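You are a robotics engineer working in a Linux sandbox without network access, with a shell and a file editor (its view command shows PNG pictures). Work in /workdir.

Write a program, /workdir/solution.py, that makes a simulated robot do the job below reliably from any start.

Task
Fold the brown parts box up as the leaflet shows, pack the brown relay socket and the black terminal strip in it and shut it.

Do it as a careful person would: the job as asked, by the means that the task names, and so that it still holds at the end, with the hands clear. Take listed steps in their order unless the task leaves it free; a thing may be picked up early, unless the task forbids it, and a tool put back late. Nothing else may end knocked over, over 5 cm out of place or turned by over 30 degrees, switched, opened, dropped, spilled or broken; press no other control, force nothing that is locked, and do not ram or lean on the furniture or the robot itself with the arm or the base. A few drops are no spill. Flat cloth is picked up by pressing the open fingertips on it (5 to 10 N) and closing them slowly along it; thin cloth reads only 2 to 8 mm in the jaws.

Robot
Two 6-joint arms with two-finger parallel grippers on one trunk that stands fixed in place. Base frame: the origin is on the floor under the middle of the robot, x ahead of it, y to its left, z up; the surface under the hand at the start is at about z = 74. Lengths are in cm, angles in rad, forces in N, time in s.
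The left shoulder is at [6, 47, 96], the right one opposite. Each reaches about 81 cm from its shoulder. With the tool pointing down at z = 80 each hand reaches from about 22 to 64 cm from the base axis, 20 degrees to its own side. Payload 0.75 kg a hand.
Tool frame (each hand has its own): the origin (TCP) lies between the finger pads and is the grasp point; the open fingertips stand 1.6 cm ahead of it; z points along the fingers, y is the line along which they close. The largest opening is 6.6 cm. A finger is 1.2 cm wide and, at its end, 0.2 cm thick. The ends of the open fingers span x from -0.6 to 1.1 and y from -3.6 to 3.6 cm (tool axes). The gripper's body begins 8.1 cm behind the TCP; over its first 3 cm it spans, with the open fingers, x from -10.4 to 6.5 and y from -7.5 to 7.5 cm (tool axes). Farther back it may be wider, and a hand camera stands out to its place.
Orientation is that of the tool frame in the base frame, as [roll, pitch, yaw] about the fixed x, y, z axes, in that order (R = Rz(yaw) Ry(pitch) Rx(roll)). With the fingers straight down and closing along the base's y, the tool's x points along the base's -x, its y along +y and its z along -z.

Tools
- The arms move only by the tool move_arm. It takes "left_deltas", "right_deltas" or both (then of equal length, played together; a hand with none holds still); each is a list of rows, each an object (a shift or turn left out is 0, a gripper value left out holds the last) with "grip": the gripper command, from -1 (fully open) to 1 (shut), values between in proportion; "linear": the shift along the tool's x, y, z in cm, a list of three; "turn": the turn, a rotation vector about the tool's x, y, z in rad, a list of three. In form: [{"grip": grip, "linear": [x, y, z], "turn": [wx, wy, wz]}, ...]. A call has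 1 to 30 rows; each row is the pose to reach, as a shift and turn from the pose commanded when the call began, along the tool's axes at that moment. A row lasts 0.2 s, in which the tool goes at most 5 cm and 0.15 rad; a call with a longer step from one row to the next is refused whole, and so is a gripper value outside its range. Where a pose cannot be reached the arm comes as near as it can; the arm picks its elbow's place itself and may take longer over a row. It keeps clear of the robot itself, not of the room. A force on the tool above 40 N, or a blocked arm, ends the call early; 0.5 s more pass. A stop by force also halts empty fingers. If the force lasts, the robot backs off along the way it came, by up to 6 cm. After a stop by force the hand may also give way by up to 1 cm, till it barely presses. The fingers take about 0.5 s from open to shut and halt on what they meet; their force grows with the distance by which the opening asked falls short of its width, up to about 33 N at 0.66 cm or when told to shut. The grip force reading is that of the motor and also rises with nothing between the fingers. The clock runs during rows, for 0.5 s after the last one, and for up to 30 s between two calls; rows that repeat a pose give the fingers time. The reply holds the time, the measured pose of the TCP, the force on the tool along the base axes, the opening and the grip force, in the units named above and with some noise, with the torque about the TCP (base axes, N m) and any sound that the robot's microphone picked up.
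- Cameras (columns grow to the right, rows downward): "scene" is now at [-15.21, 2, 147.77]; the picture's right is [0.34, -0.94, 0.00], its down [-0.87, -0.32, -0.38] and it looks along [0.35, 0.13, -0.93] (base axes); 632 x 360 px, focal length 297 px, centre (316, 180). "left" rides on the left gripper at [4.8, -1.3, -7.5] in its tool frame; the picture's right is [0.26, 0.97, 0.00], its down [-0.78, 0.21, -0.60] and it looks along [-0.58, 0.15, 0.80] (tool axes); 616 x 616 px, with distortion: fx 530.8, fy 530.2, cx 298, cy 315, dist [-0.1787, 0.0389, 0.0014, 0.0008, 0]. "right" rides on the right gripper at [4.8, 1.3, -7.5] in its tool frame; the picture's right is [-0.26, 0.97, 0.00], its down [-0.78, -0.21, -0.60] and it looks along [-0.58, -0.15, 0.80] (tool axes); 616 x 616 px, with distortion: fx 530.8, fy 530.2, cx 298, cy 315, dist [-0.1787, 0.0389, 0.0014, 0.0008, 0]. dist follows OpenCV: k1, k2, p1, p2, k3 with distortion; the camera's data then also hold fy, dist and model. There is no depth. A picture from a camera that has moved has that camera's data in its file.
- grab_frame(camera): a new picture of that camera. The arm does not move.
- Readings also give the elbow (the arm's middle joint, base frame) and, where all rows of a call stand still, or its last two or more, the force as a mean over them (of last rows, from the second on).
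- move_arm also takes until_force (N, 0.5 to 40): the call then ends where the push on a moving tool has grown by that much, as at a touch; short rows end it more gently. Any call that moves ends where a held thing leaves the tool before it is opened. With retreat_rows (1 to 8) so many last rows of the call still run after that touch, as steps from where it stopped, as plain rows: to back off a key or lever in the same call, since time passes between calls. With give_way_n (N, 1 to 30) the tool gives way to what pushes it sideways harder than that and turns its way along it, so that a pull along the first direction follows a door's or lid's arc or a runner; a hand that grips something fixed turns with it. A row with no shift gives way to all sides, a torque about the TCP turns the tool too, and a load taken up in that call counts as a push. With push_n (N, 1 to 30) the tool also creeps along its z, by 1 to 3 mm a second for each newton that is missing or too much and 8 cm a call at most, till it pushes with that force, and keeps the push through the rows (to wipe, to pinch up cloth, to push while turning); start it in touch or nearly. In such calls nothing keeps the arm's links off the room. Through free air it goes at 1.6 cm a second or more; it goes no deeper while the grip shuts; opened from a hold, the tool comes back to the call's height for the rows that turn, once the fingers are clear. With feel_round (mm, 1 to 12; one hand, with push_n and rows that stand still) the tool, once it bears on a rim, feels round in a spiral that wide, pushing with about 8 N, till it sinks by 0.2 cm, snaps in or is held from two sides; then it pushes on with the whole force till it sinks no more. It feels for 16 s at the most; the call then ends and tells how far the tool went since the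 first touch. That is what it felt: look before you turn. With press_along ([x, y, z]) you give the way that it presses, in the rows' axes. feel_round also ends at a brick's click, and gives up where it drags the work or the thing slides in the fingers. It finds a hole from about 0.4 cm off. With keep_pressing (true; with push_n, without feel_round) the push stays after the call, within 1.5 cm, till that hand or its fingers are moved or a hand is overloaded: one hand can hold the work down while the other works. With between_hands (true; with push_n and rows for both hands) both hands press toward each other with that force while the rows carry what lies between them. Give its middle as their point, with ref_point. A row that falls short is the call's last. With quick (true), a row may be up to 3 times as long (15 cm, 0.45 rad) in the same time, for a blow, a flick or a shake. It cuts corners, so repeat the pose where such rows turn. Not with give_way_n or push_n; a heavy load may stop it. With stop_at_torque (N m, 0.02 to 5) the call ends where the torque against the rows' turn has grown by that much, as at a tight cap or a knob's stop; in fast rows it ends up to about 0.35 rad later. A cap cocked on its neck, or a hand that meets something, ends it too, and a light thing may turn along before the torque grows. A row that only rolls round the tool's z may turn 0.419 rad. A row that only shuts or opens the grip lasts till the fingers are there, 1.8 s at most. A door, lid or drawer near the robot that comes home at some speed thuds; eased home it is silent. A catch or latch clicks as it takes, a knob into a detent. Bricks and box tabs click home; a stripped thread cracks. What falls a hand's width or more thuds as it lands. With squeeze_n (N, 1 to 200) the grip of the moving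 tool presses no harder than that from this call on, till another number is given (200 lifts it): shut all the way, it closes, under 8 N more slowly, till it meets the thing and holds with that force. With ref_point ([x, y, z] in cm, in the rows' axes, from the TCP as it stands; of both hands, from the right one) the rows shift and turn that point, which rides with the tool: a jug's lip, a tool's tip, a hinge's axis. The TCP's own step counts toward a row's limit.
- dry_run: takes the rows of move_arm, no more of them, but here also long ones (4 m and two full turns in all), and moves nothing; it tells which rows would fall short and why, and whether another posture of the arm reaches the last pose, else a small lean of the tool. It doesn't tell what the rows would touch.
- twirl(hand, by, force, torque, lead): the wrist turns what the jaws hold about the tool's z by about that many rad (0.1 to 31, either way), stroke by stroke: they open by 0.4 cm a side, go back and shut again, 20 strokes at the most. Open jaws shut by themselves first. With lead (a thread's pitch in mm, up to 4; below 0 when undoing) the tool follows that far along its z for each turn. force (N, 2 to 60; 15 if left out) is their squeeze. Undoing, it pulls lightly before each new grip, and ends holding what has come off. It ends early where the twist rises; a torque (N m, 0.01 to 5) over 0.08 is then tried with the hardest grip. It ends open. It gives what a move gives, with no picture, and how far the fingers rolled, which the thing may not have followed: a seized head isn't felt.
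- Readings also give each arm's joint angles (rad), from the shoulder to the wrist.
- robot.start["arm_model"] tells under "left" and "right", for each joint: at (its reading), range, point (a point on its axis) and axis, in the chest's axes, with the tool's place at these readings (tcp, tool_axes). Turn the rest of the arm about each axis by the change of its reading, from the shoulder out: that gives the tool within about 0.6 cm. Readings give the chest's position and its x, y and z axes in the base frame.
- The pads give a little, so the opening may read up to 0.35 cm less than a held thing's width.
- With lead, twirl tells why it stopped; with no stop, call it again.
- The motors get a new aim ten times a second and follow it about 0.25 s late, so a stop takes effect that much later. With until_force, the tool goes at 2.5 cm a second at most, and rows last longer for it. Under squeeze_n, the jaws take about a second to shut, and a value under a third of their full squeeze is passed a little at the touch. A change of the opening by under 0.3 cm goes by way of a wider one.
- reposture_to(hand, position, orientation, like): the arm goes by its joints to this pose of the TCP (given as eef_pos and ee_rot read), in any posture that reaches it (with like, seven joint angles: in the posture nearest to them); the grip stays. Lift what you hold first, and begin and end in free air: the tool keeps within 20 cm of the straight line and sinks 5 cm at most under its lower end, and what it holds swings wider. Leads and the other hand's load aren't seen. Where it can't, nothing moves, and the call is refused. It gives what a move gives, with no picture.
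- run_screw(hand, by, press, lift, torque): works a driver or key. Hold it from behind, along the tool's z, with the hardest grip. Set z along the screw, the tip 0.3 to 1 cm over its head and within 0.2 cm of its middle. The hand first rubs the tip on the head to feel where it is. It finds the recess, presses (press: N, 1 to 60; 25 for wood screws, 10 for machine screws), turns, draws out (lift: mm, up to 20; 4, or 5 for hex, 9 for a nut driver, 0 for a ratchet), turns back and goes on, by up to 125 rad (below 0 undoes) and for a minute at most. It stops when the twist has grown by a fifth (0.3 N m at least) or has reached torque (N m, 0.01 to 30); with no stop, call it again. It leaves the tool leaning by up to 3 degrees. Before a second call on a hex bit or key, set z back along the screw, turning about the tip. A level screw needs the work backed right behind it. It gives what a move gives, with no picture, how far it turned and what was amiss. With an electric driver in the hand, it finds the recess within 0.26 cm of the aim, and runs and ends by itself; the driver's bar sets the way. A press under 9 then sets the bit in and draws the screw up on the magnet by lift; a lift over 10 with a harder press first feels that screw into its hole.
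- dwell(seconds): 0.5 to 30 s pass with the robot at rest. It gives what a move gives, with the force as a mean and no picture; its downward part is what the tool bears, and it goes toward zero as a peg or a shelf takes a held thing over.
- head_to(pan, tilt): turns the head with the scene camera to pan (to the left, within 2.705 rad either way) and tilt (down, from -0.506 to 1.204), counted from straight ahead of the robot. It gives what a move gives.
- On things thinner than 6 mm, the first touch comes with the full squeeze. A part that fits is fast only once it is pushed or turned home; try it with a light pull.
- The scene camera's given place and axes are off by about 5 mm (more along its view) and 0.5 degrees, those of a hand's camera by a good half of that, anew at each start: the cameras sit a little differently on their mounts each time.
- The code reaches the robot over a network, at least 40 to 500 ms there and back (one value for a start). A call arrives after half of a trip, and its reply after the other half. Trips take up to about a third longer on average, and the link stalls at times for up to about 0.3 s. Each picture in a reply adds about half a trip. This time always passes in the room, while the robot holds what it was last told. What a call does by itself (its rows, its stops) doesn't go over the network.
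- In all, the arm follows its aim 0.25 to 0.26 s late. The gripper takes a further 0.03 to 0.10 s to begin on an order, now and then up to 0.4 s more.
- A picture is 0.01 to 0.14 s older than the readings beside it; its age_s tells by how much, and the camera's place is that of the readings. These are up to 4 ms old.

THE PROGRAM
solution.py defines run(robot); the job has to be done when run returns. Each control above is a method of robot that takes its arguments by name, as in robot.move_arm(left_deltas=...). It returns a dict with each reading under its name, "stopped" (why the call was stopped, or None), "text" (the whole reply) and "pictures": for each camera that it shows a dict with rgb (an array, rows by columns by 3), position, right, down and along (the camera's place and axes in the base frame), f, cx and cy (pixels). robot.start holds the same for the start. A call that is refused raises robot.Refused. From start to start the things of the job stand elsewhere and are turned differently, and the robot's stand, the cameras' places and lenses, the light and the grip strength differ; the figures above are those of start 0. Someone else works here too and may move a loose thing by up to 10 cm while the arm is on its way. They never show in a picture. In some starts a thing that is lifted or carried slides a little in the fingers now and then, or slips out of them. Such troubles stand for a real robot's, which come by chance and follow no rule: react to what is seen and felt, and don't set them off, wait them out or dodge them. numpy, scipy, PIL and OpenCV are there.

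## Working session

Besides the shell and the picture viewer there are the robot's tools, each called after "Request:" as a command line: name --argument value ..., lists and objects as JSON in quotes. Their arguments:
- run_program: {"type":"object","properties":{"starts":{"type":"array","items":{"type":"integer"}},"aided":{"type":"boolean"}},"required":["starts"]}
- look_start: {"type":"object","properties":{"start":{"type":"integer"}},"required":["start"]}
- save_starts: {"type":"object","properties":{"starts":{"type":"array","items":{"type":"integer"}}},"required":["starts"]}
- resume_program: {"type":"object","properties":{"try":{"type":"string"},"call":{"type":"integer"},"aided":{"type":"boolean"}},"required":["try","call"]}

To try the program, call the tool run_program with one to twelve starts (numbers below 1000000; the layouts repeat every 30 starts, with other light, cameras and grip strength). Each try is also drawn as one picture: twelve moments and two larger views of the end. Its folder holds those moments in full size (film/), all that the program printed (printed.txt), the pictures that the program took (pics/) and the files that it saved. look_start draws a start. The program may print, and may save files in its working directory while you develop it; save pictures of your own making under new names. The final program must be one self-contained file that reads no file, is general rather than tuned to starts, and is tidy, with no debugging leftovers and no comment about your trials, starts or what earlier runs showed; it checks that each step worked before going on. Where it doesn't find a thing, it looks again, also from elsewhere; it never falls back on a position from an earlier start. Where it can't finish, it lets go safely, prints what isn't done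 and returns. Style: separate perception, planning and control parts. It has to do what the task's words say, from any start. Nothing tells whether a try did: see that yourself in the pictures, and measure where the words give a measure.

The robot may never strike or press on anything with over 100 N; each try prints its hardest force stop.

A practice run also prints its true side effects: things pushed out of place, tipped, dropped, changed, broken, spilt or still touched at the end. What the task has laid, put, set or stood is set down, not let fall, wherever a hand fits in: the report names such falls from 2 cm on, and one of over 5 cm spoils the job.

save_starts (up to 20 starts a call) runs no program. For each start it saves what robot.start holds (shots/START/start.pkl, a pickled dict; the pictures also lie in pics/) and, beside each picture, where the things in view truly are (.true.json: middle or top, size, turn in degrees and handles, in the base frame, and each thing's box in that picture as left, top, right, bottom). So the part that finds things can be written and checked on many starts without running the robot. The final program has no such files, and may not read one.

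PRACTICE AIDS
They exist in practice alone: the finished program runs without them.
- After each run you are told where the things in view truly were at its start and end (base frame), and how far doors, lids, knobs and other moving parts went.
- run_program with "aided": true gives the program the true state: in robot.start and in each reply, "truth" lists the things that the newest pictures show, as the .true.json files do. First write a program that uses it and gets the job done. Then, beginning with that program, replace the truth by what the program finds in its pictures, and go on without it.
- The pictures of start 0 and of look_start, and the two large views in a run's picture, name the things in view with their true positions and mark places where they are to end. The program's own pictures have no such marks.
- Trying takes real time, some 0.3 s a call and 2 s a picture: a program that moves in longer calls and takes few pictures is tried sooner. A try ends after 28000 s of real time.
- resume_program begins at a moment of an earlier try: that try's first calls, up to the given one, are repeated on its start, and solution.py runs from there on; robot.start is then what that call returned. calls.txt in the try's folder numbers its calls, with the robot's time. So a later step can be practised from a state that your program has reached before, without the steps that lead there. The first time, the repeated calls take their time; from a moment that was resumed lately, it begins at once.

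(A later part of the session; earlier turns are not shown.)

```bash
cd /workdir && grep -l "wF8[0-9]+" runs/06[123]_start*/log.txt runs/05[6-9]*/log.txt runs/060*/log.txt; for r in 063_start47 063_start48 063_start50 063_start45; do echo $r; grep -n "swing\|fold_wing" runs/$r/moves.txt | cut -c1-230 | head -16; done
```

```text
runs/062_start41/log.txt
runs/063_start34/log.txt
runs/063_start47/log.txt
runs/063_start48/log.txt
runs/056_start26/log.txt
063_start47
205:280 swing<fold_wing r tip[ 23.6 -23.7  88.8] e[-0.21 -0.28  0.09] r[-0.3  0.1 -0.2] F[-1.1, -0.2, 0.8] g4.01 f0.1
206:281 swing<fold_wing r tip[ 23.9 -23.5  88.7] e[ 0.08 -0.04 -0.02] r[0.3 0.2 0.1] F[-1.8, -2.7, -0.2] g4.01 f0.1
207:282 swing<fold_wing r tip[ 23.9 -23.4  88.7] e[ 0.1   0.01 -0.  ] r[0.3 0.2 0.2] F[-3.4, -2.2, 0.5] g0.18 f32.9
208:283 swing<fold_wing r tip[ 30.1 -22.1  88.9] e[-0.43  0.04 -0.1 ] r[-0.5  0.2  1.9] F[-0.6, -1.3, 3.1] g0.19 f33.5
209:285 swing<fold_wing r tip[ 30.2 -19.1  95.4] e[0.17 0.   0.16] r[-0.1 -0.1  0. ] F[0.6, 0.7, -1.7] g2.51 f0.1
210:287 swing<fold_wing r tip[ 47.8 -26.7  87.2] e[-0.01  0.03 -0.17] r[0.1 0.2 0.2] F[7.5, 1.2, -0.6] g3.99 f0.0
211:288 swing<fold_wing r tip[ 47.7 -26.7  87.1] e[-0.13  0.07 -0.19] r[ 0.2 -0.1 -0. ] F[7.3, 1.9, -0.3] g0.17 f33.2
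212:289 swing<fold_wing r tip[ 41.3 -25.9  87.8] e[ 0.15 -0.41 -0.16] r[ 0.3  0.3 -1.6] F[5.6, 3.0, -2.1] g0.17 f32.9
213:291 swing<fold_wing r tip[ 41.6 -23.9  94.6] e[-0.08  0.03  0.  ] r[-0.   0.   0.1] F[1.2, 0.1, -2.1] g2.48 f0.1
214:293 swing<fold_flap r tip[ 37.1 -31.   90.5] e[-0.26 -0.06 -0.16] r[-0.1  0.3  0.1] F[0.4, -0.4, 1.9] g3.97 f0.1
215:294 swing<fold_flap r tip[ 37.6 -31.   90.5] e[ 0.2  -0.03 -0.12] r[ 0.   0.1 -0.1] F[-2.3, -0.8, 0.1] g3.97 f0.1
216:295 swing<fold_flap r tip[ 37.7 -31.   90.5] e[ 0.32 -0.01 -0.11] r[ 0.  -0.  -0.3] F[-1.3, -1.1, -0.3] g0.44 f0.1
217:296 swing<fold_flap r tip[ 37.5 -28.7  89.2] e[0.04 0.01 0.03] r[ 0.3 -0.3 -0.1] F[-2.7, -3.8, 2.3] g0.44 f4.1
218:298 swing<fold_flap r tip[ 37.4 -26.2  95.3] e[-0.1  -0.12 -0.21] r[0.4 0.2 0.1] F[-3.3, -4.0, -0.6] g2.47 f0.0
063_start48
203:276 swing<fold_wing r tip[ 23.9 -23.6  88.9] e[-0.06 -0.26  0.01] r[-0.2 -0.1  0.1] F[-1.1, 0.0, 1.9] g4.05 f0.2
204:277 swing<fold_wing r tip[ 23.9 -23.4  88.8] e[ 0.03 -0.06 -0.12] r[ 0.1  0.4 -0.5] F[-2.3, -2.2, -0.7] g4.05 f0.0
205:278 swing<fold_wing r tip[ 24.  -23.4  88.8] e[ 0.08 -0.03 -0.13] r[ 0.1  0.2 -0.8] F[-1.8, -4.1, 2.4] g0.17 f32.7
206:279 swing<fold_wing r tip[ 30.  -22.1  89.1] e[-0.68 -0.07 -0.13] r[-1.   0.5  3. ] F[-2.4, -2.4, 4.1] g0.28 f32.8
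207:281 swing<fold_wing r tip[ 30. -19.  95.] e[-0.06 -0.09 -0.35] r[-0.3  0.2  0.1] F[1.4, -0.7, -1.6] g2.52 f0.1
208:283 swing<fold_wing r tip[ 48.1 -25.9  87.3] e[-0.19  0.16 -0.19] r[-0.1  0.2  0.5] F[7.6, 1.8, -1.0] g4.01 f0.0
209:284 swing<fold_wing r tip[ 48.4 -26.1  87.5] e[0.07 0.02 0.11] r[-0.  -0.3 -0. ] F[0.9, -0.6, -3.0] g4.01 f0.0
210:285 swing<fold_wing r tip[ 48.4 -26.1  87.6] e[0.09 0.   0.2 ] r[ 0.1 -0.3 -0.1] F[0.8, -0.9, 0.7] g0.18 f33.2
211:286 swing<fold_wing r tip[ 41.6 -25.2  88. ] e[ 0.04 -0.27 -0.04] r[-0.2  0.2 -0.8] F[4.1, 3.4, -0.6] g0.19 f32.9
212:288 swing<fold_wing r tip[ 42.2 -23.5  94.8] e[ 0.06 -0.1   0.06] r[ 0.1  0.  -0.1] F[-0.5, 0.5, -2.6] g2.52 f0.1
213:290 swing<fold_flap r tip[ 38.4 -29.5  91.4] e[-0.16  0.17 -0.07] r[-0.1  0.2  0. ] F[0.6, 0.6, 2.2] g4.02 f0.1
214:291 swing<fold_flap r tip[ 38.4 -29.5  91.2] e[-0.18  0.21 -0.28] r[-0.1  0.3  0.1] F[-0.1, -1.2, 1.0] g0.35 f3.5
215:292 swing<fold_flap r tip[ 38.4 -28.   89.4] e[-0.11  0.15  0.04] r[0.3 0.1 0. ] F[-4.6, -5.2, 2.1] g0.41 f4.5
216:294 swing<fold_flap r tip[ 38.5 -25.2  95.8] e[ 0.    0.1  -0.06] r[0.3 0.1 0.1] F[-4.3, -3.4, -0.7] g2.46 f0.0
063_start50
202:273 swing<fold_wing r tip[ 23.9 -23.4  89. ] e[-0.03  0.06  0.3 ] r[-0.3  0.1 -0.2] F[0.2, 1.2, 2.0] g4.01 f0.0
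203:274 swing<fold_wing r tip[ 23.8 -23.5  88.5] e[-0.06 -0.06 -0.21] r[0.1 0.3 0.3] F[0.0, 0.4, 1.4] g4.01 f0.0
204:275 swing<fold_wing r tip[ 23.9 -23.6  88.4] e[ 0.01 -0.17 -0.3 ] r[ 0.2  0.1 -0.2] F[-0.7, 0.2, 1.0] g0.21 f26.9
205:276 swing<fold_wing r tip[ 30.2 -22.   88.9] e[-0.37  0.02 -0.11] r[-0.3  0.5  1.6] F[1.9, 2.0, 0.7] g0.19 f27.0
206:278 swing<fold_wing r tip[ 29.9 -18.8  94.7] e[-0.13 -0.12 -0.22] r[-0.   0.1  0.3] F[-1.1, -1.2, -1.3] g2.48 f0.0
207:280 swing<fold_wing r tip[ 47.7 -25.5  87.7] e[-0.09  0.13 -0.03] r[-0.2  0.2  0.5] F[7.9, 2.8, -0.8] g4.03 f0.1
208:281 swing<fold_wing r tip[ 47.6 -25.5  87.7] e[-0.14  0.12 -0.03] r[-0.2 -0.   0.4] F[6.9, 1.1, -0.1] g0.21 f27.7
209:282 swing<fold_wing r tip[ 41.4 -25.   88.1] e[ 0.33 -0.64 -0.15] r[ 0.4  0.3 -2.3] F[6.0, 2.4, -0.3] g0.21 f27.1
210:284 swing<fold_wing r tip[ 41.6 -22.2  94.8] e[ 0.01  0.04 -0.01] r[-0.   0.1  0.1] F[-0.2, -1.1, -2.7] g2.53 f0.0
211:286 swing<fold_flap r tip[ 37.3 -31.1  90.3] e[ 0.06  0.14 -0.18] r[0.1 0.1 0.2] F[0.9, -0.7, 1.3] g4.04 f0.1
212:287 swing<fold_flap r tip[ 37.4 -31.1  90.1] e[ 0.16  0.17 -0.31] r[-0.1 -0.   0. ] F[0.8, 0.0, 1.3] g0.34 f1.7
213:288 swing<fold_flap r tip[ 37.3 -28.5  89.6] e[-0.02 -0.01  0.2 ] r[ 0.3 -0.3 -0.1] F[-2.4, -4.7, 3.6] g0.39 f3.5
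214:290 swing<fold_flap r tip[ 37.4 -26.1  95.6] e[-0.   -0.05 -0.1 ] r[0.3 0.2 0.3] F[-3.4, -4.0, -0.6] g2.47 f0.1
063_start45
198:269 swing<fold_wing r tip[ 23.7 -23.7  88.9] e[-0.11 -0.19 -0.09] r[-0.3  0.3 -0.1] F[0.2, 0.4, 1.5] g4.04 f0.1
199:270 swing<fold_wing r tip[ 23.7 -23.8  88.7] e[-0.09 -0.27 -0.29] r[-0.4  0.1 -0.1] F[0.2, -0.4, 1.7] g0.2 f23.9
200:271 swing<fold_wing r tip[ 30.  -22.4  89.1] e[-0.51 -0.21 -0.23] r[-0.6  0.6  2. ] F[-1.1, -0.5, 3.3] g0.22 f23.6
201:273 swing<fold_wing r tip[ 29.9 -19.1  95.5] e[-0.05  0.02  0.07] r[ 0.2 -0.1  0.3] F[-0.1, -0.1, -1.2] g2.55 f0.0
202:275 swing<fold_wing r tip[ 47.9 -26.5  87.3] e[-0.2   0.08 -0.07] r[-0.1  0.1  0.5] F[6.5, 2.4, -1.1] g3.96 f0.0
203:276 swing<fold_wing r tip[ 47.8 -26.5  87.2] e[-0.23  0.11 -0.08] r[0.1 0.  0.3] F[7.2, 2.3, 0.0] g0.22 f24.0
204:277 swing<fold_wing r tip[ 41.5 -25.9  87.9] e[ 0.15 -0.44 -0.07] r[ 0.   0.3 -1.3] F[4.3, 1.7, -0.5] g0.21 f23.8
205:279 swing<fold_wing r tip[ 42.1 -23.9  94.8] e[0.23 0.07 0.13] r[0.1 0.  0. ] F[-0.3, -0.1, -2.3] g2.54 f0.1
206:281 swing<fold_flap r tip[ 37.7 -31.2  90.5] e[-0.12  0.01 -0.03] r[-0.2  0.6  0.2] F[0.1, -1.3, 1.2] g4.0 f0.2
207:282 swing<fold_flap r tip[ 37.7 -31.1  90.4] e[-0.07  0.08 -0.13] r[ 0.1  0.2 -0.1] F[-0.2, 0.7, 2.3] g0.3 f1.4
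208:283 swing<fold_flap r tip[ 37.8 -28.4  89.3] e[-0.07  0.07 -0.01] r[0.6 0.2 0.1] F[-2.9, -3.1, 1.1] g0.45 f4.4
209:285 swing<fold_flap r tip[ 37.8 -26.1  95.6] e[-0.09 -0.02 -0.03] r[ 0.4 -0.   0.1] F[-2.3, -2.4, -0.8] g2.5 f0.0
```

```bash
cd /workdir && cat dev/harness.py dev/probe.py dev/inject.py dev/mk.py
```

```text
# ---------------- development harness (not part of the final program) ----------------
import pickle, base64, io, sys
np.set_printoptions(precision=2, suppress=True, linewidth=200)
FAKE = False; RESUME = None; LAST = 99; LOG = []; QUIET = True
TN = {'right side': ('side', 1), 'left side': ('side', -1), 'right front ear': ('ear', 1, 1), 'left front ear': ('ear', -1, 1),
      'right back ear': ('ear', 1, -1), 'left back ear': ('ear', -1, -1), 'front wall': 'front', 'wall top': 'top', 'inner wall': 'inner',
      'back wall': 'back', 'lid': 'lid', 'right lid wing': ('wing', 1), 'left lid wing': ('wing', -1), 'lid flap': 'flap'}
def short(k):
    return k[:2] if isinstance(k, str) else k[0][0] + 'NF'[k[1] < 0] + ('fb'[k[2] < 0] if len(k) > 2 else '')
def log(*a):
    with open('log.txt', 'a') as f: f.write(' '.join(map(str, a)) + '\n')
_print = print
def print(*a):
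    log('!!', *a); _print(*a)
def where():
    f = sys._getframe(); names = []
    while f:
        if f.f_code.co_name in vars(Job) and f.f_code.co_name not in ('work', 'look', 'observe', '__init__') and isinstance(f.f_locals.get('self'), Job): names.append(f'{f.f_code.co_name}')
        f = f.f_back
    return '<'.join(names[:2])
class Spy:
    def __init__(s, robot):
        s.r = robot; s.start = robot.start; s.n = 0; s.T = {}; s.Refused = robot.Refused; s.t = 0; s.take(robot.start); s.fresh = {}
    def take(s, r):
        t = r.get('truth'); t = t['things'] if isinstance(t, dict) else t or []
        s.fresh = {x['name']: x for x in t}; s.T.update(s.fresh)
    def __getattr__(s, name):
        f = getattr(s.r, name)
        def call(**kw):
            try: r = f(**kw)
            except s.Refused as e: log('REFUSED', name, e); raise
            s.n += 1; s.t = r.get('t', s.t)
            if name == 'grab_frame': s.take(r)
            else:
                s.last = r
                extra = [l for l in r['text'].split('\n') if l and not l.startswith(('t:', 'left_', 'right_', 'chest', 'head', 'truth')) and 'joints allow' not in l]
                extra = [l for l in extra if 'stops so far' not in l or 'stopped' in l]
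                if extra and name in ('move_arm', 'reposture_to') or 'heard' in r['text']: log(f'  >>[{s.n}]', where(), ' | '.join(extra)[:250])
            return r
        return call
    def true_box(s):
        if 'brown parts box' not in s.T: return None
        t = s.T['brown parts box']; b = Box(t['centre'][0], t['centre'][1], wrap(t['yaw'] - 90))
        for n, x in s.T.items():
            if n[16:] in TN: b.folds[TN[n[16:]]] = x['now']
        return b
def state(b): return (b.x, b.y, b.heading, b.folds) if b else None
def tell(job, tag, keys=()):
    spy = job.body.robot; t = spy.true_box(); b = job.box
    if b is None: return
    if t is None: return log(f'#{spy.n} t{spy.t:.0f} {tag} ({b.x:.1f},{b.y:.1f},{b.heading:.0f})', ' '.join(f'{short(k)}={b.folds[k]:.0f}' for k in keys))
    keys = list(dict.fromkeys([*keys, *[k for k in b.folds if abs(b.folds[k] - t.folds[k]) > 8]])); tilt = spy.T['brown parts box']['tilt']
    log(f'#{spy.n} t{spy.t:.0f} {tag} ({t.x:.1f}{b.x - t.x:+.2f},{t.y:.1f}{b.y - t.y:+.2f},{t.heading:.0f}{wrap(b.heading - t.heading):+.1f}' + (f',tilt{tilt}' if tilt else '') + ')',
        ' '.join(f'{short(k)}{t.folds[k]:.0f}{b.folds[k] - t.folds[k]:+.0f}' for k in keys))
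_observe, _look, _play = Job.observe, Job.look, Body.play
def observe(self, *doubts, hand=None):
    if FAKE: return
    before = state(self.box)
    try: _observe(self, *doubts, hand=hand)
    finally:
        tell(self, where() + ('+' + hand.name[0] if hand else ''), [k for d in doubts for k in d])
        keep(dict(kind='observe', n=self.body.robot.n, where=where(), before=before, after=state(self.box), doubts=doubts, hand=hand and hand.name))
def keep(item):
    with open('log.pkl', 'ab') as f: pickle.dump(item, f)
def look(self, camera):
    v = _look(self, camera); spy = self.body.robot
    keep(dict(kind='look', n=spy.n, where=where(), cam=camera, joints=v.joints, gap=v.kin and getattr(self.body, camera).read('finger_gap'), errors=self.eyes.errors, gains=self.eyes.gains,
              box=state(self.box), true=state(spy.true_box()), T={k: x for k, x in spy.T.items() if not k.startswith('brown parts box ')}))
    return v
def play(self, rows, **options):
    try: _play(self, rows, **options)
    finally:
        if not FAKE:
            for arm in rows:
                m = arm.measured()
                with open('moves.txt', 'a') as f: f.write(f"{self.robot.n} {where()} {arm.name[0]} tip{m.tip().round(1)} e{(m.pos - arm.way.pos).round(2)} r{np.degrees(log_rot(m.rot @ arm.way.rot.T)).round(1)} F{arm.read('wrist_force')} g{m.gap} f{arm.read('finger_force')}\n")
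Job.observe, Job.look, Body.play = observe, look, play
_find = find_parts
def find_parts(view, *a):
    ps = _find(view, *a); T = JOB.body.robot.T; out = []
    for p in ps:
        k = min([k for k in T if 'socket' in k or 'strip' in k], key=lambda k: np.linalg.norm(p.foot[:2] - T[k]['centre'][:2]), default=None)
        d = p.foot[:2] - T[k]['centre'][:2] if k else np.array([99, 99])
        out.append(f"{k[6:9]}{d.round(1)}h{wrap(p.heading - T[k]['yaw'], 90):.0f}z{p.foot[2]:.0f}s{p.size.round(1)}" if np.linalg.norm(d) < 3 else f'?{p.foot.round(0)}')
    log(f'  parts#{JOB.body.robot.n}', view.camera, *out)
    return ps
_there = is_there
def is_there(view, part):
    spots = np.reshape(np.meshgrid(*[np.linspace(-0.25, 0.25, 7) * size for size in part.size], [1.0]), (3, -1)).T
    rgb = view.colours(view.project(spots @ turn(UP, part.heading).T + part.foot)); rgb = rgb[rgb[:, 0] >= 0]
    log(f'  there#{JOB.body.robot.n}', len(rgb), np.mean((yellowness(rgb) < 0.11) & ~is_table(rgb)).round(2)); return _there(view, part)
def dump_state(job):
    class P(pickle.Pickler):
        def reducer_override(s, o):
            if isinstance(o, type) and globals().get(o.__name__) is o and o.__module__ == Box.__module__: return eval, (o.__name__,)
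            return NotImplemented
    f = io.BytesIO(); P(f).dump(job); return f.getvalue()
def save_state(job, index, what):
    spy = job.body.robot; job.body.robot = None; rd = job.body.reading
    job.body.reading = {k: v for k, v in rd.items() if k not in ('pictures', 'truth')}
    st = dump_state(job); job.body.robot = spy; job.body.reading = rd
    if not FAKE: pickle.dump((st, index, spy.n, spy.T), open(f'state_{index}.pkl', 'wb'))
    log(f'== {index} {what} call {spy.n} t{spy.t:.0f}')
def load_state(robot):
    class U(pickle.Unpickler):
        def find_class(s, m, n):
            return (lambda name: globals()[name]) if n == 'eval' else super().find_class(m, n)
    st, index, n, T = pickle.loads(base64.b64decode(RESUME))
    job = U(io.BytesIO(st)).load(); spy = Spy(robot); spy.T = T; spy.n = n; spy.last = job.body.reading; job.body.robot = spy
    return job, index
def run(robot):
    global JOB
    JOB, first = load_state(robot) if RESUME else (Job(Spy(robot)), 0)
    steps = JOB.steps()
    for index, step in list(enumerate(steps))[first:]:
        save_state(JOB, index, step[0])
        if index > LAST: return
        try: JOB.work(*step)
        except Trouble:
            JOB.withdraw(); print('Not done from', index, step[0]); return
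        if index == 1 and not FAKE:
            for c, e in JOB.eyes.errors.items(): log('  ', c, e[:3], np.degrees(e[3:6]), np.degrees(e[6:]))
            tell(JOB, 'calibrated'); log('  ', vars(JOB.places))
    print('DONE')

PROBE = globals().get('PROBE', ('tuck_flap', 'press_lid', 'lower_lid'))
_play2 = Body.play
def play2(self, rows, **options):
    try: _play2(self, rows, **options)
    finally:
        if where().split('<')[0] in PROBE:
            self.robot.grab_frame(camera='scene'); t = self.robot.true_box(); arm = list(rows)[-1]; m = arm.measured()
            log(f'   probe#{self.robot.n} {arm.name[0]} e{(m.pos - arm.way.pos).round(1)} F{arm.read("wrist_force")} ({t.x:.1f},{t.y:.1f},{t.heading:.0f},t{self.robot.T["brown parts box"]["tilt"]})', *[f'{short(k)}{t.folds[k]:.0f}' for k in ('back', 'lid', 'flap', ('wing', 1), ('wing', -1), ('side', 1), ('side', -1), ('ear', 1, -1), ('ear', -1, -1))])
Body.play = play2

SEEN = set()
def once(key):
    if key in SEEN: return False
    SEEN.add(key); return True
_pl = Job.press_lid
def tuck_flap(self, plan, push):
    if INJ(self) and once('tuck'):
        left, U = self.left, self.box.U
        horn, cradle = plan.bend_flap()
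        left.go(left.way.but(0.5 * UP, force=NONE), left.way.but(1.5 * UP + 4.5 * U, force=NONE), horn[0].but(1.5 * U))
        self.body.both(horn, cradle, step=1.5)
        a, b = plan.guide_flap(push)
        self.body.both(a[:1], b[:1], step=0.3)
        self.body.wait(8)
        raise Trouble('INJECTED')
    _tf(self, plan, push)
_tf = Job.tuck_flap; Job.tuck_flap = tuck_flap
def INJ(self): return int(round(self.body.robot.start['left_eef_pos'][0] * 100)) % 4 == 0
# build solution.py: mk.py [final] [last=N] [resume=RUN:step] [extra.py]
import sys,glob,base64,pickle
A=sys.argv[1:]; fs=sorted(glob.glob('/workdir/src/*.py'))+([] if 'final' in A else ['/workdir/dev/harness.py'])+[a for a in A if a.endswith('.py')]
s=''.join(open(f).read() for f in fs)
for a in A:
    if a.startswith('last='): s+=f'\nLAST={a[5:]}\n'
    if a.startswith('resume='):
        run,stage=a[7:].split(':'); d=glob.glob(f'/workdir/runs/{run}*')[0]; raw=open(f'{d}/state_{stage}.pkl','rb').read()
        s+=f'\nRESUME={base64.b64encode(raw)!r}\n'; print('resume',d.split('/')[-1],'call',pickle.loads(raw)[2])
open('/workdir/solution.py','w').write(s); compile(s,'solution.py','exec')
```

```bash
cd /workdir && for d in runs/06[123]_start*; do w=$(grep "fold_wing" $d/log.txt | grep -o "w[NF][0-9]*[+-][0-9]*" | tr '\n' ' '); b=$(grep "fold_wing" $d/log.txt | grep -o "([^)]*)" | tail -1); m=$(grep "swing<fold_wing" $d/moves.txt | tail -2 | head -1 | cut -d' ' -f4- | cut -c1-130); echo "${d#runs/} $w $b $m"; done
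```

```text
061_start30 wN91-4 wF91-1  (35.5-0.24,-9.6-0.25,87-0.8) tip[ 41.  -25.4  88. ] e[ 0.34 -0.72 -0.09] r[ 0.4  0.6 -2.4] F[7.1, 2.2, -2.4] g0.27 f26.1
061_start31 wN92-4 wF92+1  (35.6-0.09,-9.5-0.39,90-2.2) tip[ 41.2 -25.8  87.8] e[ 0.24 -0.44 -0.17] r[ 0.4  0.5 -1.8] F[4.3, 3.2, -0.9] g0.23 f33.2
061_start33 wN92-5 wF92-0  (35.3+0.07,-9.4-0.41,89-1.1) tip[ 41.1 -25.7  87.7] e[ 0.1  -0.46 -0.13] r[ 0.4  0.6 -1.9] F[5.8, 1.9, -1.3] g0.22 f32.8
061_start36 wN92-4 wF93-2  (35.3+0.42,-12.2-0.17,90-0.4) tip[ 41.5 -28.3  87.9] e[ 0.16 -0.32 -0.09] r[ 0.   0.2 -1.3] F[5.4, 2.8, -0.8] g0.19 f32.7
061_start38 wN90-4 wF92-2  (35.0+0.47,-9.9+0.37,90-0.6) tip[ 41.7 -25.3  88. ] e[ 0.29 -0.48 -0.1 ] r[ 0.3  0.2 -1.8] F[6.1, 1.2, -0.3] g0.22 f22.4
061_start41 wN91-4 wF93+1  (36.0+0.05,-9.8+0.04,91-0.4) tip[ 41.6 -25.4  87.8] e[-0.06 -0.21 -0.07] r[-0.   0.4 -1. ] F[2.5, 3.9, -0.6] g0.18 f32.8
061_start44 wN92-4 wF92-2  (35.5-0.17,-9.8-0.02,89-0.8) tip[ 41.2 -25.5  88. ] e[ 0.26 -0.56 -0.09] r[ 0.2  0.5 -1.9] F[5.9, 2.9, -0.6] g0.21 f26.9
061_start46 wN92-6 wF92-2  (34.9+0.77,-9.8+0.15,89-0.7) tip[ 41.4 -25.3  87.9] e[ 0.32 -0.42 -0.13] r[ 0.3  0.2 -1.8] F[5.6, 1.3, -1.1] g0.21 f29.9
061_start49 wN92-4 wF92-1  (36.0-0.75,-9.6-0.44,88-0.6) tip[ 41.  -26.   87.7] e[ 0.24 -0.52 -0.16] r[ 0.6  0.7 -2.3] F[5.7, 3.5, -1.8] g0.25 f33.5
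061_start51 wN92-2 wF92-2  (35.2+0.31,-10.1+0.30,88-0.5) tip[ 41.1 -26.2  87.8] e[ 0.24 -0.63 -0.11] r[ 0.4  0.5 -2.2] F[4.9, 2.8, -1.5] g0.2 f33.0
061_start55 wN91-4 wF92-1  (35.9+0.11,-9.3-0.03,92-1.0) tip[ 41.7 -25.   87.6] e[-0.09 -0.05 -0.18] r[ 0.   0.6 -1. ] F[3.0, 3.1, -0.3] g0.22 f23.8
061_start58 wN92-4 wF92-1  (35.2+0.33,-10.2+0.16,89-0.5) tip[ 41.2 -25.7  87.9] e[ 0.2  -0.36 -0.11] r[ 0.4  0.2 -1.5] F[5.8, 1.7, -0.9] g0.18 f32.8
062_start30 wN92-4 wF91-1  (35.4-0.20,-9.5-0.33,87-0.8) tip[ 40.9 -26.3  87.8] e[ 0.34 -0.8  -0.14] r[ 0.2  0.7 -2.3] F[6.7, 1.4, -0.2] g0.26 f25.9
062_start32 wN92-5 wF93+2  (35.3+0.50,-10.1+0.18,89-0.6) tip[ 41.3 -25.5  87.9] e[ 0.17 -0.24 -0.07] r[ 0.2  0.3 -1.3] F[4.8, 2.5, -1.1] g0.21 f21.9
062_start34 wN92-4 wF93+1  (36.3-0.10,-9.3-0.16,89-0.3) tip[ 42.1 -25.5  87.9] e[ 0.21 -0.54 -0.04] r[ 0.2  0.4 -1.5] F[6.5, 2.2, -0.9] g0.18 f33.3
062_start35 wN92-1 wF93-1  (35.5+0.23,-9.9+0.06,89+0.1) tip[ 41.4 -25.1  88. ] e[ 0.12 -0.39 -0.1 ] r[ 0.3  0.4 -1.6] F[4.4, 2.6, -2.2] g0.18 f33.2
062_start36 wN91-4 wF93-1  (35.4+0.30,-12.2-0.15,90-0.8) tip[ 41.3 -27.9  88.1] e[ 0.1 -0.3 -0.1] r[ 0.1  0.3 -1.2] F[4.5, 3.7, -1.7] g0.18 f33.1
062_start37 wN92-4 wF92+1  (35.8-0.28,-9.7+0.22,88+0.0) tip[ 41.5 -25.4  88.1] e[ 0.32 -0.52 -0.04] r[ 0.4  0.6 -2. ] F[6.0, 1.6, -0.9] g0.2 f33.7
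062_start39 wN93-4 wF92+0  (35.5+0.01,-9.6-0.07,89-1.1) tip[ 41.2 -24.8  88.5] e[ 0.28 -0.55  0.07] r[ 0.4  0.5 -2.2] F[5.9, 2.4, -2.0] g0.21 f33.3
062_start40 wN92-2 wF93-1  (36.6-0.42,-9.5-0.05,90-0.2) tip[ 42.2 -25.4  87.9] e[ 0.27 -0.45 -0.11] r[ 0.3  0.3 -1.2] F[3.6, 2.0, -1.5] g0.19 f32.8
062_start41 wN91-4 wF89+2  (36.2-0.02,-9.6-0.01,91-0.3) tip[ 41.9 -25.2  87.9] e[ 0.11 -0.26 -0.07] r[-0.1  0.2 -1.1] F[4.4, 1.9, 0.7] g0.18 f32.9
062_start42 wN91-5 wF92-1  (35.3+0.43,-10.1+0.41,90-0.3) tip[ 41.4 -25.4  88. ] e[ 0.14 -0.29 -0.06] r[ 0.3  0.3 -1.3] F[4.5, 2.5, -1.0] g0.18 f28.0
062_start43 wN90-4 wF92-1  (35.6+0.46,-9.6-0.15,92-1.5) tip[ 42.  -24.4  88.2] e[-0.02 -0.14 -0.12] r[ 0.3  0.5 -1. ] F[3.3, 4.0, -1.8] g0.23 f19.8
062_start45   
063_start32 wN92-5 wF93+3  (35.2+0.52,-10.2+0.21,89-0.5) tip[ 41.3 -24.8  88.1] e[ 0.14 -0.25 -0.1 ] r[ 0.3  0.2 -1.5] F[3.3, 2.8, -1.2] g0.22 f22.1
063_start34 wN91-4 wF86+4  (35.7-0.03,-9.6-0.09,89+0.2) tip[ 41.4 -25.7  87.7] e[ 0.09 -0.29 -0.06] r[ 0.1  0.3 -1.4] F[3.9, 2.2, -0.7] g0.16 f32.4
063_start36 wN92-4 wF93-0  (35.4+0.46,-12.1-0.13,91-0.7) tip[ 41.5 -27.5  87.9] e[ 0.   -0.19 -0.11] r[ 0.3  0.2 -1.2] F[5.0, 3.8, -2.4] g0.2 f33.2
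063_start37 wN92-4 wF92-1  (35.7-0.29,-9.8+0.22,89-0.4) tip[ 41.3 -25.4  87.9] e[ 0.22 -0.36 -0.07] r[ 0.4  0.6 -1.8] F[5.7, 2.5, -0.3] g0.22 f32.7
063_start39 wN93-5 wF93-1  (35.6-0.09,-9.5-0.06,88-0.9) tip[ 41.2 -25.9  88. ] e[ 0.25 -0.67  0.02] r[ 0.3  0.2 -1.7] F[5.8, 2.0, 0.3] g0.19 f32.7
063_start40 wN92-2 wF92+1  (36.2-0.46,-9.7+0.06,90-0.7) tip[ 41.8 -24.8  88.2] e[ 0.18 -0.41 -0.03] r[ 0.2  0.4 -1.9] F[5.3, 3.3, -0.5] g0.18 f32.7
063_start41 wN91-3 wF93+3  (35.8+0.01,-9.9-0.03,90-0.8) tip[ 41.4 -24.8  88.3] e[ 0.06 -0.3  -0.12] r[ 0.3  0.3 -1.2] F[4.9, 3.0, -1.1] g0.17 f32.8
063_start45 wN92-5 wF92+1  (34.7+0.91,-10.0+0.18,90-0.9) tip[ 41.5 -25.9  87.9] e[ 0.15 -0.44 -0.07] r[ 0.   0.3 -1.3] F[4.3, 1.7, -0.5] g0.21 f23.8
063_start47 wN92-5 wF84+5  (36.0-0.33,-9.4-0.43,89-1.2) tip[ 41.3 -25.9  87.8] e[ 0.15 -0.41 -0.16] r[ 0.3  0.3 -1.6] F[5.6, 3.0, -2.1] g0.17 f32.9
063_start48 wN91-4 wF86+1  (36.2-0.28,-9.6+0.01,91-0.6) tip[ 41.6 -25.2  88. ] e[ 0.04 -0.27 -0.04] r[-0.2  0.2 -0.8] F[4.1, 3.4, -0.6] g0.19 f32.9
063_start50 wN92-5 wF92-0  (35.4-0.09,-9.8+0.01,90-1.5) tip[ 41.4 -25.   88.1] e[ 0.33 -0.64 -0.15] r[ 0.4  0.3 -2.3] F[6.0, 2.4, -0.3] g0.21 f27.1
063_start52 wN92-4 wF92-2  (35.6-0.16,-10.0+0.07,88+0.1) tip[ 41.  -25.9  88. ] e[ 0.19 -0.41 -0.07] r[ 0.2  0.3 -1.7] F[5.8, 1.6, -0.4] g0.24 f20.8
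```

```bash
cd /workdir
cat src/b_perception.py
```

```text
# ======================================================================
# Perception
# ======================================================================

UNSEEN = (-1, -1, -1)      # the colour of what a picture does not show


def warmth(rgb):
    return (rgb[..., 0] - rgb[..., 2]) / (rgb[..., 0] + rgb[..., 2] + 20)


def redness(rgb):
    return (rgb[..., 0] - rgb[..., 1]) / (rgb[..., 0] + rgb[..., 1] + 20)


def yellowness(rgb):
    return (rgb[..., 1] - rgb[..., 2]) / (rgb[..., 1] + rgb[..., 2] + 20)


def is_card(rgb):
    return warmth(rgb) > 0.09


def is_table(rgb):
    return redness(rgb) < -0.075


def white_balance(rgb):
    """Gains that give the green table its true colour."""
    rgb = rgb.astype(np.float32)
    table = rgb[(redness(rgb) < -0.08) & (rgb[..., 1] > rgb[..., 2]) & (rgb[..., 1] > 60) & (rgb[..., 1] < 245)]
    if len(table) < 2000:
        return None
    return np.float32([0.728, 1.0, 0.862]) / np.median(table / table[:, 1:2], axis=0)


class View:
    """A picture and the place of its camera. kin and joints are those of the arm that carries it."""

    def __init__(self, camera, picture, gains, kin=None, joints=None):
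        self.camera, self.kin, self.joints = camera, kin, joints
        self.rgb = cv2.GaussianBlur(picture['rgb'].astype(np.float32) * gains, (0, 0), 1.0 if kin else 0.5)
        self.focal = np.array([picture['f'], picture.get('fy', picture['f'])])
        self.centre = np.array([picture['cx'], picture['cy']])
        self.dist = picture.get('dist', np.zeros(5))
        axes = np.column_stack([picture['right'], picture['down'], picture['along']])
        self.reported = self.pos, self.rot = np.array(picture['position'], float), nearest_rot(axes)

    def hide_fingers(self, gap):
        """Blank out the hand's own fingers, which mirror the colours around them."""
        tcp, rot = self.kin.chain(self.joints)[:2]
        for side in (1, -1):
            corners = [(x, side * y, 1.8 - back) for back in (0, 3, 5) for x in (-0.4 - 0.41 * back, 1.0 + 0.26 * back)
                       for y in (gap / 2 - 0.2, gap / 2 + 0.5 + 0.45 * back)]
            cv2.fillConvexPoly(self.rgb, cv2.convexHull(np.int32(self.project(corners @ rot.T + tcp))), UNSEEN)

    def correct(self, errors):
        """Place the camera, given how it sits on its mount (6 numbers) and its arm's joint offsets (6)."""
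        pos, rot = self.reported
        if self.kin:
            read, true = self.kin.chain(self.joints), self.kin.chain(self.joints + errors[6:])
            spin = true[1] @ read[1].T
            pos, rot = true[0] + spin @ (pos - read[0]), spin @ rot
        self.pos, self.rot = pos + rot @ errors[:3], rot @ exp_rot(errors[3:6])
        return self

    def project(self, points):
        local = (points - self.pos) @ self.rot
        x, y = np.moveaxis(np.clip(local[..., :2] / np.maximum(local[..., 2:], 0.1), -5, 5), -1, 0)
        k1, k2, p1, p2, _ = self.dist
        r2 = np.minimum(x * x + y * y, 1.5)
        radial = 1 + k1 * r2 + k2 * r2 * r2
        bent = [x * radial + 2 * p1 * x * y + p2 * (r2 + 2 * x * x), y * radial + p1 * (r2 + 2 * y * y) + 2 * p2 * x * y]
        return np.stack(bent, -1) * self.focal + self.centre

    def colours(self, pixels):
        """The picture's colours at these pixels."""
        flat = pixels.reshape(len(pixels), -1, 2).astype(np.float32)
        return cv2.remap(self.rgb, flat, None, cv2.INTER_LINEAR, borderValue=UNSEEN).reshape(pixels.shape[:-1] + (3,))


class Outline:
    """The panels' edges in short straight pieces, in flat coordinates."""

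    def __init__(self):
        self.names, self.bounds, pieces = list(PANELS), [], []
        for index, name in enumerate(self.names):
            corners = np.array([(u, w, 0.0) for u, w in PANELS[name][3]])
            normals = []
            for a, b in zip(corners, np.roll(corners, -1, axis=0)):
                out = unit(np.cross(b - a, UP))
                normals.append(out * np.sign(out @ (a - corners.mean(axis=0))))
                count = math.ceil(np.linalg.norm(b - a) / 1.8)
                pieces += [(index, a + (k + 0.5) / count * (b - a), (b - a) / count / 2, normals[-1]) for k in range(count)]
            self.bounds.append((np.array(normals), np.sum(np.array(normals) * corners, axis=1)))
        self.panel, self.middle, self.half, self.out = (np.array(column) for column in zip(*pieces))

    def borne_by(self, crease):
        """The pieces that move with a crease."""
        names = {crease}
        for name, (parent, *_) in PANELS.items():
            if parent in names:
                names.add(name)
        return np.flatnonzero(np.isin(self.panel, [self.names.index(name) for name in names]))

    def frames(self, box):
        frames = box.frames()
        return [np.array([frames[name][k] for name in self.names]) for k in (0, 1)]

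    def first_hit(self, frames, eye, points, own):
        """How far each point stands before the first other panel in its line of sight (negative: behind)."""
        rays, nearest, clearance = points - eye, np.full(len(points), np.inf), np.full(len(points), np.inf)
        for index, (rot, shift, (normals, limits)) in enumerate(zip(*frames, self.bounds)):
            start, local = (eye - shift) @ rot, rays @ rot
            depth = -start[2] / np.where(np.abs(local[:, 2]) < 1e-6, 1e-6, local[:, 2])
            hit = np.all((start + depth[:, None] * local) @ normals.T < limits, axis=1)
            hit &= (depth > 0) & (depth < nearest) & (own != index)
            nearest[hit], clearance[hit] = depth[hit], ((depth - 1) * np.abs(local[:, 2]))[hit]
        return clearance


OUTLINE = Outline()


class Edges:
    """The pieces of outline that a view should show, and what it does show within reach (cm) of each."""

    STEPS = np.arange(-21, 22)

    def __init__(self, view, box, reach, pieces=None):
        self.view = view
        frames = OUTLINE.frames(box)
        pieces = np.arange(len(OUTLINE.panel)) if pieces is None else pieces
        panel = OUTLINE.panel[pieces]
        rot = frames[0][panel]
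        point, half, out = (np.einsum('nij,nj->ni', rot, v[pieces]) for v in (OUTLINE.middle, OUTLINE.half, OUTLINE.out))
        point = point + frames[1][panel]
        across = np.cross(half, point - view.pos)
        length = np.linalg.norm(across, axis=1) / np.linalg.norm(point - view.pos, axis=1)
        across *= (np.sign(np.sum(across * out, axis=1)) / np.linalg.norm(across, axis=1))[:, None]
        beside = OUTLINE.first_hit(frames, view.pos, point + 0.7 * across, panel)
        rim = np.isinf(beside)
        face = CARD / 2 * np.sign(np.sum(across * rot[:, :, 2], axis=1)) * rim
        point = point + face[:, None] * rot[:, :, 2]
        depth = (point - view.pos) @ view.rot[:, 2]
        pixel = view.project(point)
        shown = ((OUTLINE.first_hit(frames, view.pos, point, panel) > -0.25) & (beside > 0.9) & (length > 0.2) & (depth > 4)
                 & np.all((pixel > 0) & (pixel < view.rgb.shape[1::-1]), axis=1))
        self.panel, self.rim, self.length = panel[shown], rim[shown], length[shown]
        self.flat = (OUTLINE.middle[pieces] + face[:, None] * UP)[shown]
        self.grain = depth[shown] / view.focal[0]
        self.found, self.support = np.zeros(shown.sum(), bool), np.zeros(shown.sum())
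        self.planes = np.zeros((shown.sum(), 3))
        if shown.any():
            self.search(point[shown], half[shown], across[shown], reach)

    def search(self, point, half, across, reach):
        view, step = self.view, np.maximum(self.grain / 2, reach / 16)
        line = view.project(point[:, None] + np.linspace(-0.8, 0.8, 6)[:, None] * half[:, None])
        way = view.project(point + step[:, None] * across) - view.project(point)
        rgb = view.colours(line[:, :, None] + self.STEPS[:, None] * way[:, None, None])
        card, table, rgb = is_card(rgb).mean(axis=1) > 0.6, is_table(rgb).mean(axis=1) > 0.8, rgb.mean(axis=1)
        inside, before, after, outside = np.s_[:, :-10], np.s_[:, 3:-7], np.s_[:, 7:-3], np.s_[:, 10:]
        brown, light = rgb[..., 0] - rgb[..., 2], rgb.sum(axis=2)
        behind = table[outside] | (~card[outside] & (rgb[outside][..., 2] > np.maximum(rgb[inside][..., 0], 150)))
        rim = (brown[before] - brown[after]) / (light[inside] + 30) / 0.06 * behind
        seam = np.abs(light[before] - light[after]) / (light[before] + light[after] + 30) / 0.06 * card[outside]
        offset = self.STEPS[5:-5] * step[:, None]
        strength = np.maximum(np.where(self.rim[:, None], rim, seam) * card[inside], 0)
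        best = np.argmax(strength * np.exp(-(offset / reach) ** 2), axis=1)[:, None]
        near = np.clip(best + np.arange(-2, 3), 0, offset.shape[1] - 1)
        weight = np.take_along_axis(strength, near, 1) ** 3 + 1e-9
        offset = np.sum(np.take_along_axis(offset, near, 1) * weight, axis=1) / weight.sum(axis=1)
        strength = np.minimum(np.take_along_axis(strength, best, 1)[:, 0], 1)
        self.found = (strength > 0.45) & (np.abs(offset) < reach) & (self.rim | (reach < 1))
        planes = np.cross(half, point + offset[:, None] * across - view.pos)
        self.planes = planes / np.linalg.norm(planes, axis=1)[:, None] @ view.rot
        against = np.where(self.rim, np.maximum(table[:, 15], 0.5 * card[:, 27]), np.maximum(table[:, 15], 0.3 * card[:, 21]))
        agree = strength * np.exp(-(offset / reach) ** 2) * np.where(self.rim, 1.0, 0.7) * self.found
        self.support = self.length * np.where(self.found, agree, -against)

    def misses(self, frames):
        """How far (cm) each found piece lies from the edge in the picture."""
        panel = self.panel[self.found]
        point = np.einsum('nij,nj->ni', frames[0][panel], self.flat[self.found]) + frames[1][panel]
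        return np.sum((point - self.view.pos) @ self.view.rot * self.planes[self.found], axis=1)

    def noise(self):
        return (np.where(self.rim, 0.07, 0.25) + 0.4 * self.grain)[self.found]


def adjust(model, spread, views, reaches):
    """The parameters (and their uncertainty) that lay the outline on the views' edges.

    model(x) returns the box and may move the views' cameras; spread is how far x may lie from zero.
    """
    x = np.zeros(len(spread))
    for reach in reaches:
        box = model(x)
        edges = [Edges(view, box, reach) for view in views]
        noise = np.concatenate([e.noise() for e in edges])

        def misses(x):
            frames = OUTLINE.frames(model(x))
            return np.concatenate([e.misses(frames) for e in edges])

        miss = misses(x)
        slope = np.column_stack([(misses(x + nudge) - miss) / 0.01 for nudge in np.diag(0.01 * spread)])
        move = np.zeros(len(x))
        for share in (0.7, 0.5, 0.35, 0.25, 0.25):
            weight = 1 / (noise * (1 + ((miss + slope @ move) / (share * reach + noise)) ** 2)) ** 2
            normal = slope.T * weight @ slope + np.eye(len(x))
            move = -np.linalg.solve(normal, slope.T @ (weight * miss) + x / spread)
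        x = x + move * spread
    return x, spread * np.sqrt(np.diag(np.linalg.inv(normal)))


def agreement(box, views):
    """The share of the outline in sight that the views bear out, and its length (cm)."""
    support = np.concatenate([Edges(view, box, 0.6).support for view in views])
    length = 2 * np.abs(support).sum()
    return 2 * support.clip(0).sum() / (length + 1e-6), length


def sweep(box, views, ranges):
    """The box with some creases set to the angles, within their ranges, that the views bear out best."""
    pieces = np.unique(np.concatenate([OUTLINE.borne_by(name) for name in ranges]))
    grid = np.meshgrid(*[np.arange(low, high + 0.1, step) for low, high, step in ranges.values()])
    trials = [box.folded(dict(zip(ranges, angles))) for angles in np.reshape(grid, (len(ranges), -1)).T]
    return max(trials, key=lambda trial: sum(Edges(view, trial, 0.5, pieces).support.sum() for view in views))


def fit(box, views, play):
    """The box moved and bent a little to match the views; play: crease -> how far it may be off."""
    def model(x):
        folds = {name: box.folds[name] + change for name, change in zip(play, x[3:])}
        return box.placed(box.x + x[0], box.y + x[1], box.heading + x[2]).folded(folds)

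    return model(adjust(model, np.array([1.0, 1.0, 4.0, *play.values()]), views, (1.6, 0.8, 0.5, 0.4))[0])


class Map:
    """A square of a level, as a view shows it."""

    def __init__(self, view, centre, half, scale, z):
        self.view, self.centre, self.scale, self.z = view, np.array(centre[:2], float), scale, z
        self.steps = np.arange(-int(half * scale), int(half * scale) + 1) / scale
        self.x, self.y = np.meshgrid(centre[0] + self.steps, centre[1] + self.steps, indexing='ij')
        self.rgb = view.colours(view.project(np.stack([self.x, self.y, np.full_like(self.x, z)], -1)))

    def cover(self, bodies):
        """The cells that these convex bodies (each a set of corners) hide from the camera."""
        mask = np.zeros(self.x.shape, np.uint8)
        for corners in bodies:
            rays = corners - self.view.pos
            shadow = (self.view.pos + rays * (self.z - self.view.pos[2]) / rays[:, 2:])[:, :2]
            cells = (shadow - self.centre - self.steps[0])[:, ::-1] * self.scale
            cv2.fillConvexPoly(mask, cv2.convexHull(np.int32(cells * 16)), 1, shift=4)
        return mask

    def spread(self, mask, by):
        """A mask grown (or shrunk) by so many cm."""
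        disc = cv2.getStructuringElement(cv2.MORPH_ELLIPSE, (2 * round(abs(by) * self.scale) + 1,) * 2)
        return cv2.dilate(mask, disc) if by > 0 else cv2.erode(mask, disc)

    def close(self, mask, by):
        return self.spread(self.spread(mask, by), -by)

    def match(self, evidence, bodies, reach, fringe):
        """The best score of bodies shifted by up to reach (cm), with evidence under them and none around; the shift."""
        shape = cv2.GaussianBlur(np.float32(self.cover(bodies)), (0, 0), 0.7)
        cut = int(reach * self.scale)
        pattern = (shape - 0.5 * (self.spread(shape, fringe) - shape))[cut:-cut, cut:-cut]
        scores = cv2.matchTemplate(evidence, pattern, cv2.TM_CCORR) / self.scale ** 2
        return scores.max(), (np.array(np.unravel_index(np.argmax(scores), scores.shape)) - cut) / self.scale


def locate(box, view, reach, headings):
    """The box at the place within reach (cm), and the heading, where it covers most brown and least green."""
    table = Map(view, box.origin, reach + 45, 1.5, TABLE)
    brown = np.float32(is_card(table.rgb)) - 1.5 * np.float32(is_table(table.rgb))
    matches = [(*table.match(brown, box.placed(box.x, box.y, h).corners(), reach, 2), h) for h in headings]
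    _, shift, heading = max(matches, key=lambda match: match[0])
    return box.placed(box.x + shift[0], box.y + shift[1], heading)


def track(box, views, doubts):
    """The box as the views show it, or None. The first view is the head's.

    Each doubt gives ranges (low, high, step) for creases that may have changed; the others keep their angles.
    """
    doubtful = [name for ranges in doubts for name in ranges]
    play = {name: 3.0 for name, angle in box.folds.items() if abs(angle) > 3} | dict.fromkeys(doubtful, 5.0)

    def refine(box):
        box = fit(box, views, {})
        for ranges in doubts:
            box = sweep(box, views, ranges)
        return fit(box, views, play)

    found = refine(box)
    if agreement(found, views[:1])[0] < 0.88:
        other = refine(locate(box, views[0], 14, box.heading + np.arange(-44, 45, 4)))
        found = max(found, other, key=lambda b: sum(Edges(view, b, 0.6).support.sum() for view in views))
    share, length = agreement(found, views)
    if share < 0.7 or length < 25:
        return None
    return box.placed(found.x, found.y, found.heading).folded({name: found.folds[name] for name in doubtful})


class Surroundings:
    """The order board and the table's near edge, from a view of the head with the arms out of the way."""

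    def __init__(self, view, box):
        table = Map(view, (45, -5), 50, 2, TABLE + 0.5)
        pale = np.uint8((warmth(table.rgb) > 0.06) & (table.rgb[..., 1] > 60))
        pale[table.spread(table.cover(box.corners()), 1) > 0] = 0
        pale = cv2.morphologyEx(pale, cv2.MORPH_OPEN, np.ones((3, 3), np.uint8)) > 0
        self.board = np.column_stack([table.x[pale], table.y[pale]])
        green = is_table(table.rgb) & (table.rgb[..., 1] > 0.55 * np.median(table.rgb[is_table(table.rgb), 1]))
        starts = table.x[np.argmax(green, axis=0), 0]
        free = ~table.cover(box.corners())[np.argmax(green, axis=0) - 2, np.arange(len(starts))].astype(bool)
        lanes = free & green.any(axis=0) & (np.abs(table.y[0] + 22) < 32)
        self.edge = float(np.median(starts[lanes]))

    def room(self, low, high):
        """The y up to which the table is free between two values of x."""
        x, y = self.board.T
        return float(y[(x > low) & (x < high) & (y > -10)].min(initial=np.inf))


def split(ground, blob, solid):
    """A blob too large for one part, cut in two along the line that crosses the fewest solid cells."""
    if blob.sum() < 34 * ground.scale ** 2:
        return [blob]
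    cuts = []
    for angle in range(0, 180, 10):
        along = ground.x * cos(angle) + ground.y * sin(angle)
        cuts += [(np.sum(np.abs(along[blob & solid] - at) < 0.3), along > at)
                 for at in np.percentile(along[blob], np.arange(28, 73, 2))]
    crossed, beyond = min(cuts, key=lambda cut: cut[0])
    return [blob & beyond, blob & ~beyond] if crossed < 0.6 * 3.6 * ground.scale ** 2 else [blob]


def find_parts(view, centre, half, scale):
    """The colourless things of a part's size that stand free on the table, the board or the card."""
    height = 1.4
    ground = Map(view, centre, half, scale, TABLE + 1 + height / 2)
    colour = cv2.GaussianBlur(np.ptp(ground.rgb, axis=2), (0, 0), 0.1 * scale)
    seen = ground.spread(np.uint8(ground.rgb[..., 0] >= 0), -0.2) > 0
    plain = (colour < 0.6 * ground.close(colour, 3.5)) & (yellowness(ground.rgb) < 0.11) & ~is_table(ground.rgb) & seen
    count, labels = cv2.connectedComponents(ground.spread(ground.spread(ground.close(np.uint8(plain), 0.4), -0.6), 0.6))
    blobs = [labels == label for label in range(1, count) if 4.5 < np.sum(labels == label) / scale ** 2 < 70]
    taken = ground.spread(np.uint8(sum(blobs, np.zeros(labels.shape))), 0.4) > 0
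    light = np.log(ground.rgb[..., 1] + 30)
    slope = cv2.Sobel(light, cv2.CV_32F, 0, 1) + 1j * cv2.Sobel(light, cv2.CV_32F, 1, 0)
    parts = []
    for blob in [piece for blob in blobs for piece in split(ground, blob, plain)]:
        near = ground.spread(np.uint8(blob), 0.4) > 0
        ring = ground.rgb[(ground.spread(np.uint8(blob), 1.4) > 0) & ~taken]
        if np.mean((is_table(ring) | (warmth(ring) > 0.06)) & (ring[:, 1] > 40)) < 0.85:
            continue
        heading = np.degrees(np.angle(np.sum((slope ** 4 / (np.abs(slope) ** 2 + 1e-6))[near]))) / 4
        axes = turn(UP, heading)[:2, :2]
        low, high = np.percentile(np.column_stack([ground.x[blob], ground.y[blob]]) @ axes, (4, 96), axis=0)
        ray = np.r_[axes @ (low + high) / 2, ground.z] - view.pos
        level = TABLE + (0 if np.mean(is_table(ring)) > 0.75 else 1)
        middle = view.pos + ray * (level + height / 2 - view.pos[2]) / ray[2]
        size = (high - low) / 0.92 - 0.6 * height * np.abs(ray[:2] @ axes / ray[2])
        parts.append(Part(middle, level, heading + 90 * (size[1] > size[0]), np.sort(size)[::-1]))
    return parts


def is_there(view, part):
    """Whether a close view still shows something colourless in the middle of the part's place."""
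    spots = np.reshape(np.meshgrid(*[np.linspace(-0.25, 0.25, 7) * size for size in part.size], [1.0]), (3, -1)).T
    rgb = view.colours(view.project(spots @ turn(UP, part.heading).T + part.foot))
    rgb = rgb[rgb[:, 0] >= 0]
    return len(rgb) < 10 or np.mean((yellowness(rgb) < 0.11) & ~is_table(rgb)) > 0.65


class Eyes:
    """The three cameras, with what is known of their errors."""

    SPREAD = {'scene': np.r_[0.5, 0.5, 0.9, np.radians([0.5] * 3)],
              'left': np.r_[[0.25] * 3, np.radians([0.3] * 3 + [2.5] * 6)],
              'right': np.r_[[0.25] * 3, np.radians([0.3] * 3 + [2.5] * 6)]}

    def __init__(self):
        self.errors = {camera: np.zeros(len(spread)) for camera, spread in self.SPREAD.items()}
        self.gains = {}

    def view(self, camera, picture, kin=None, joints=None, gap=None):
        if self.gains.get(camera) is None:
            self.gains[camera] = white_balance(picture['rgb'])
        gains = np.ones(3, np.float32) if self.gains[camera] is None else self.gains[camera]
        view = View(camera, picture, gains, kin, joints)
        if kin:
            view.hide_fingers(gap)
        return view.correct(self.errors[camera])

    def calibrate(self, box, views):
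        """Find the cameras' and the joints' errors from views of the flat blank; returns its place."""
        spread = np.concatenate([[1.5, 1.5, 2.0], *self.SPREAD.values()])
        cuts = 3 + np.cumsum([0] + [len(s) for s in self.SPREAD.values()])

        def model(x):
            self.errors = {camera: x[a:b] for camera, a, b in zip(self.SPREAD, cuts, cuts[1:])}
            for view in views:
                view.correct(self.errors[view.camera])
            return box.placed(box.x + x[0], box.y + x[1], box.heading + x[2])

        return model(adjust(model, spread, views, (5.0, 3.5, 2.0, 1.0, 0.5, 0.3, 0.3))[0])
```

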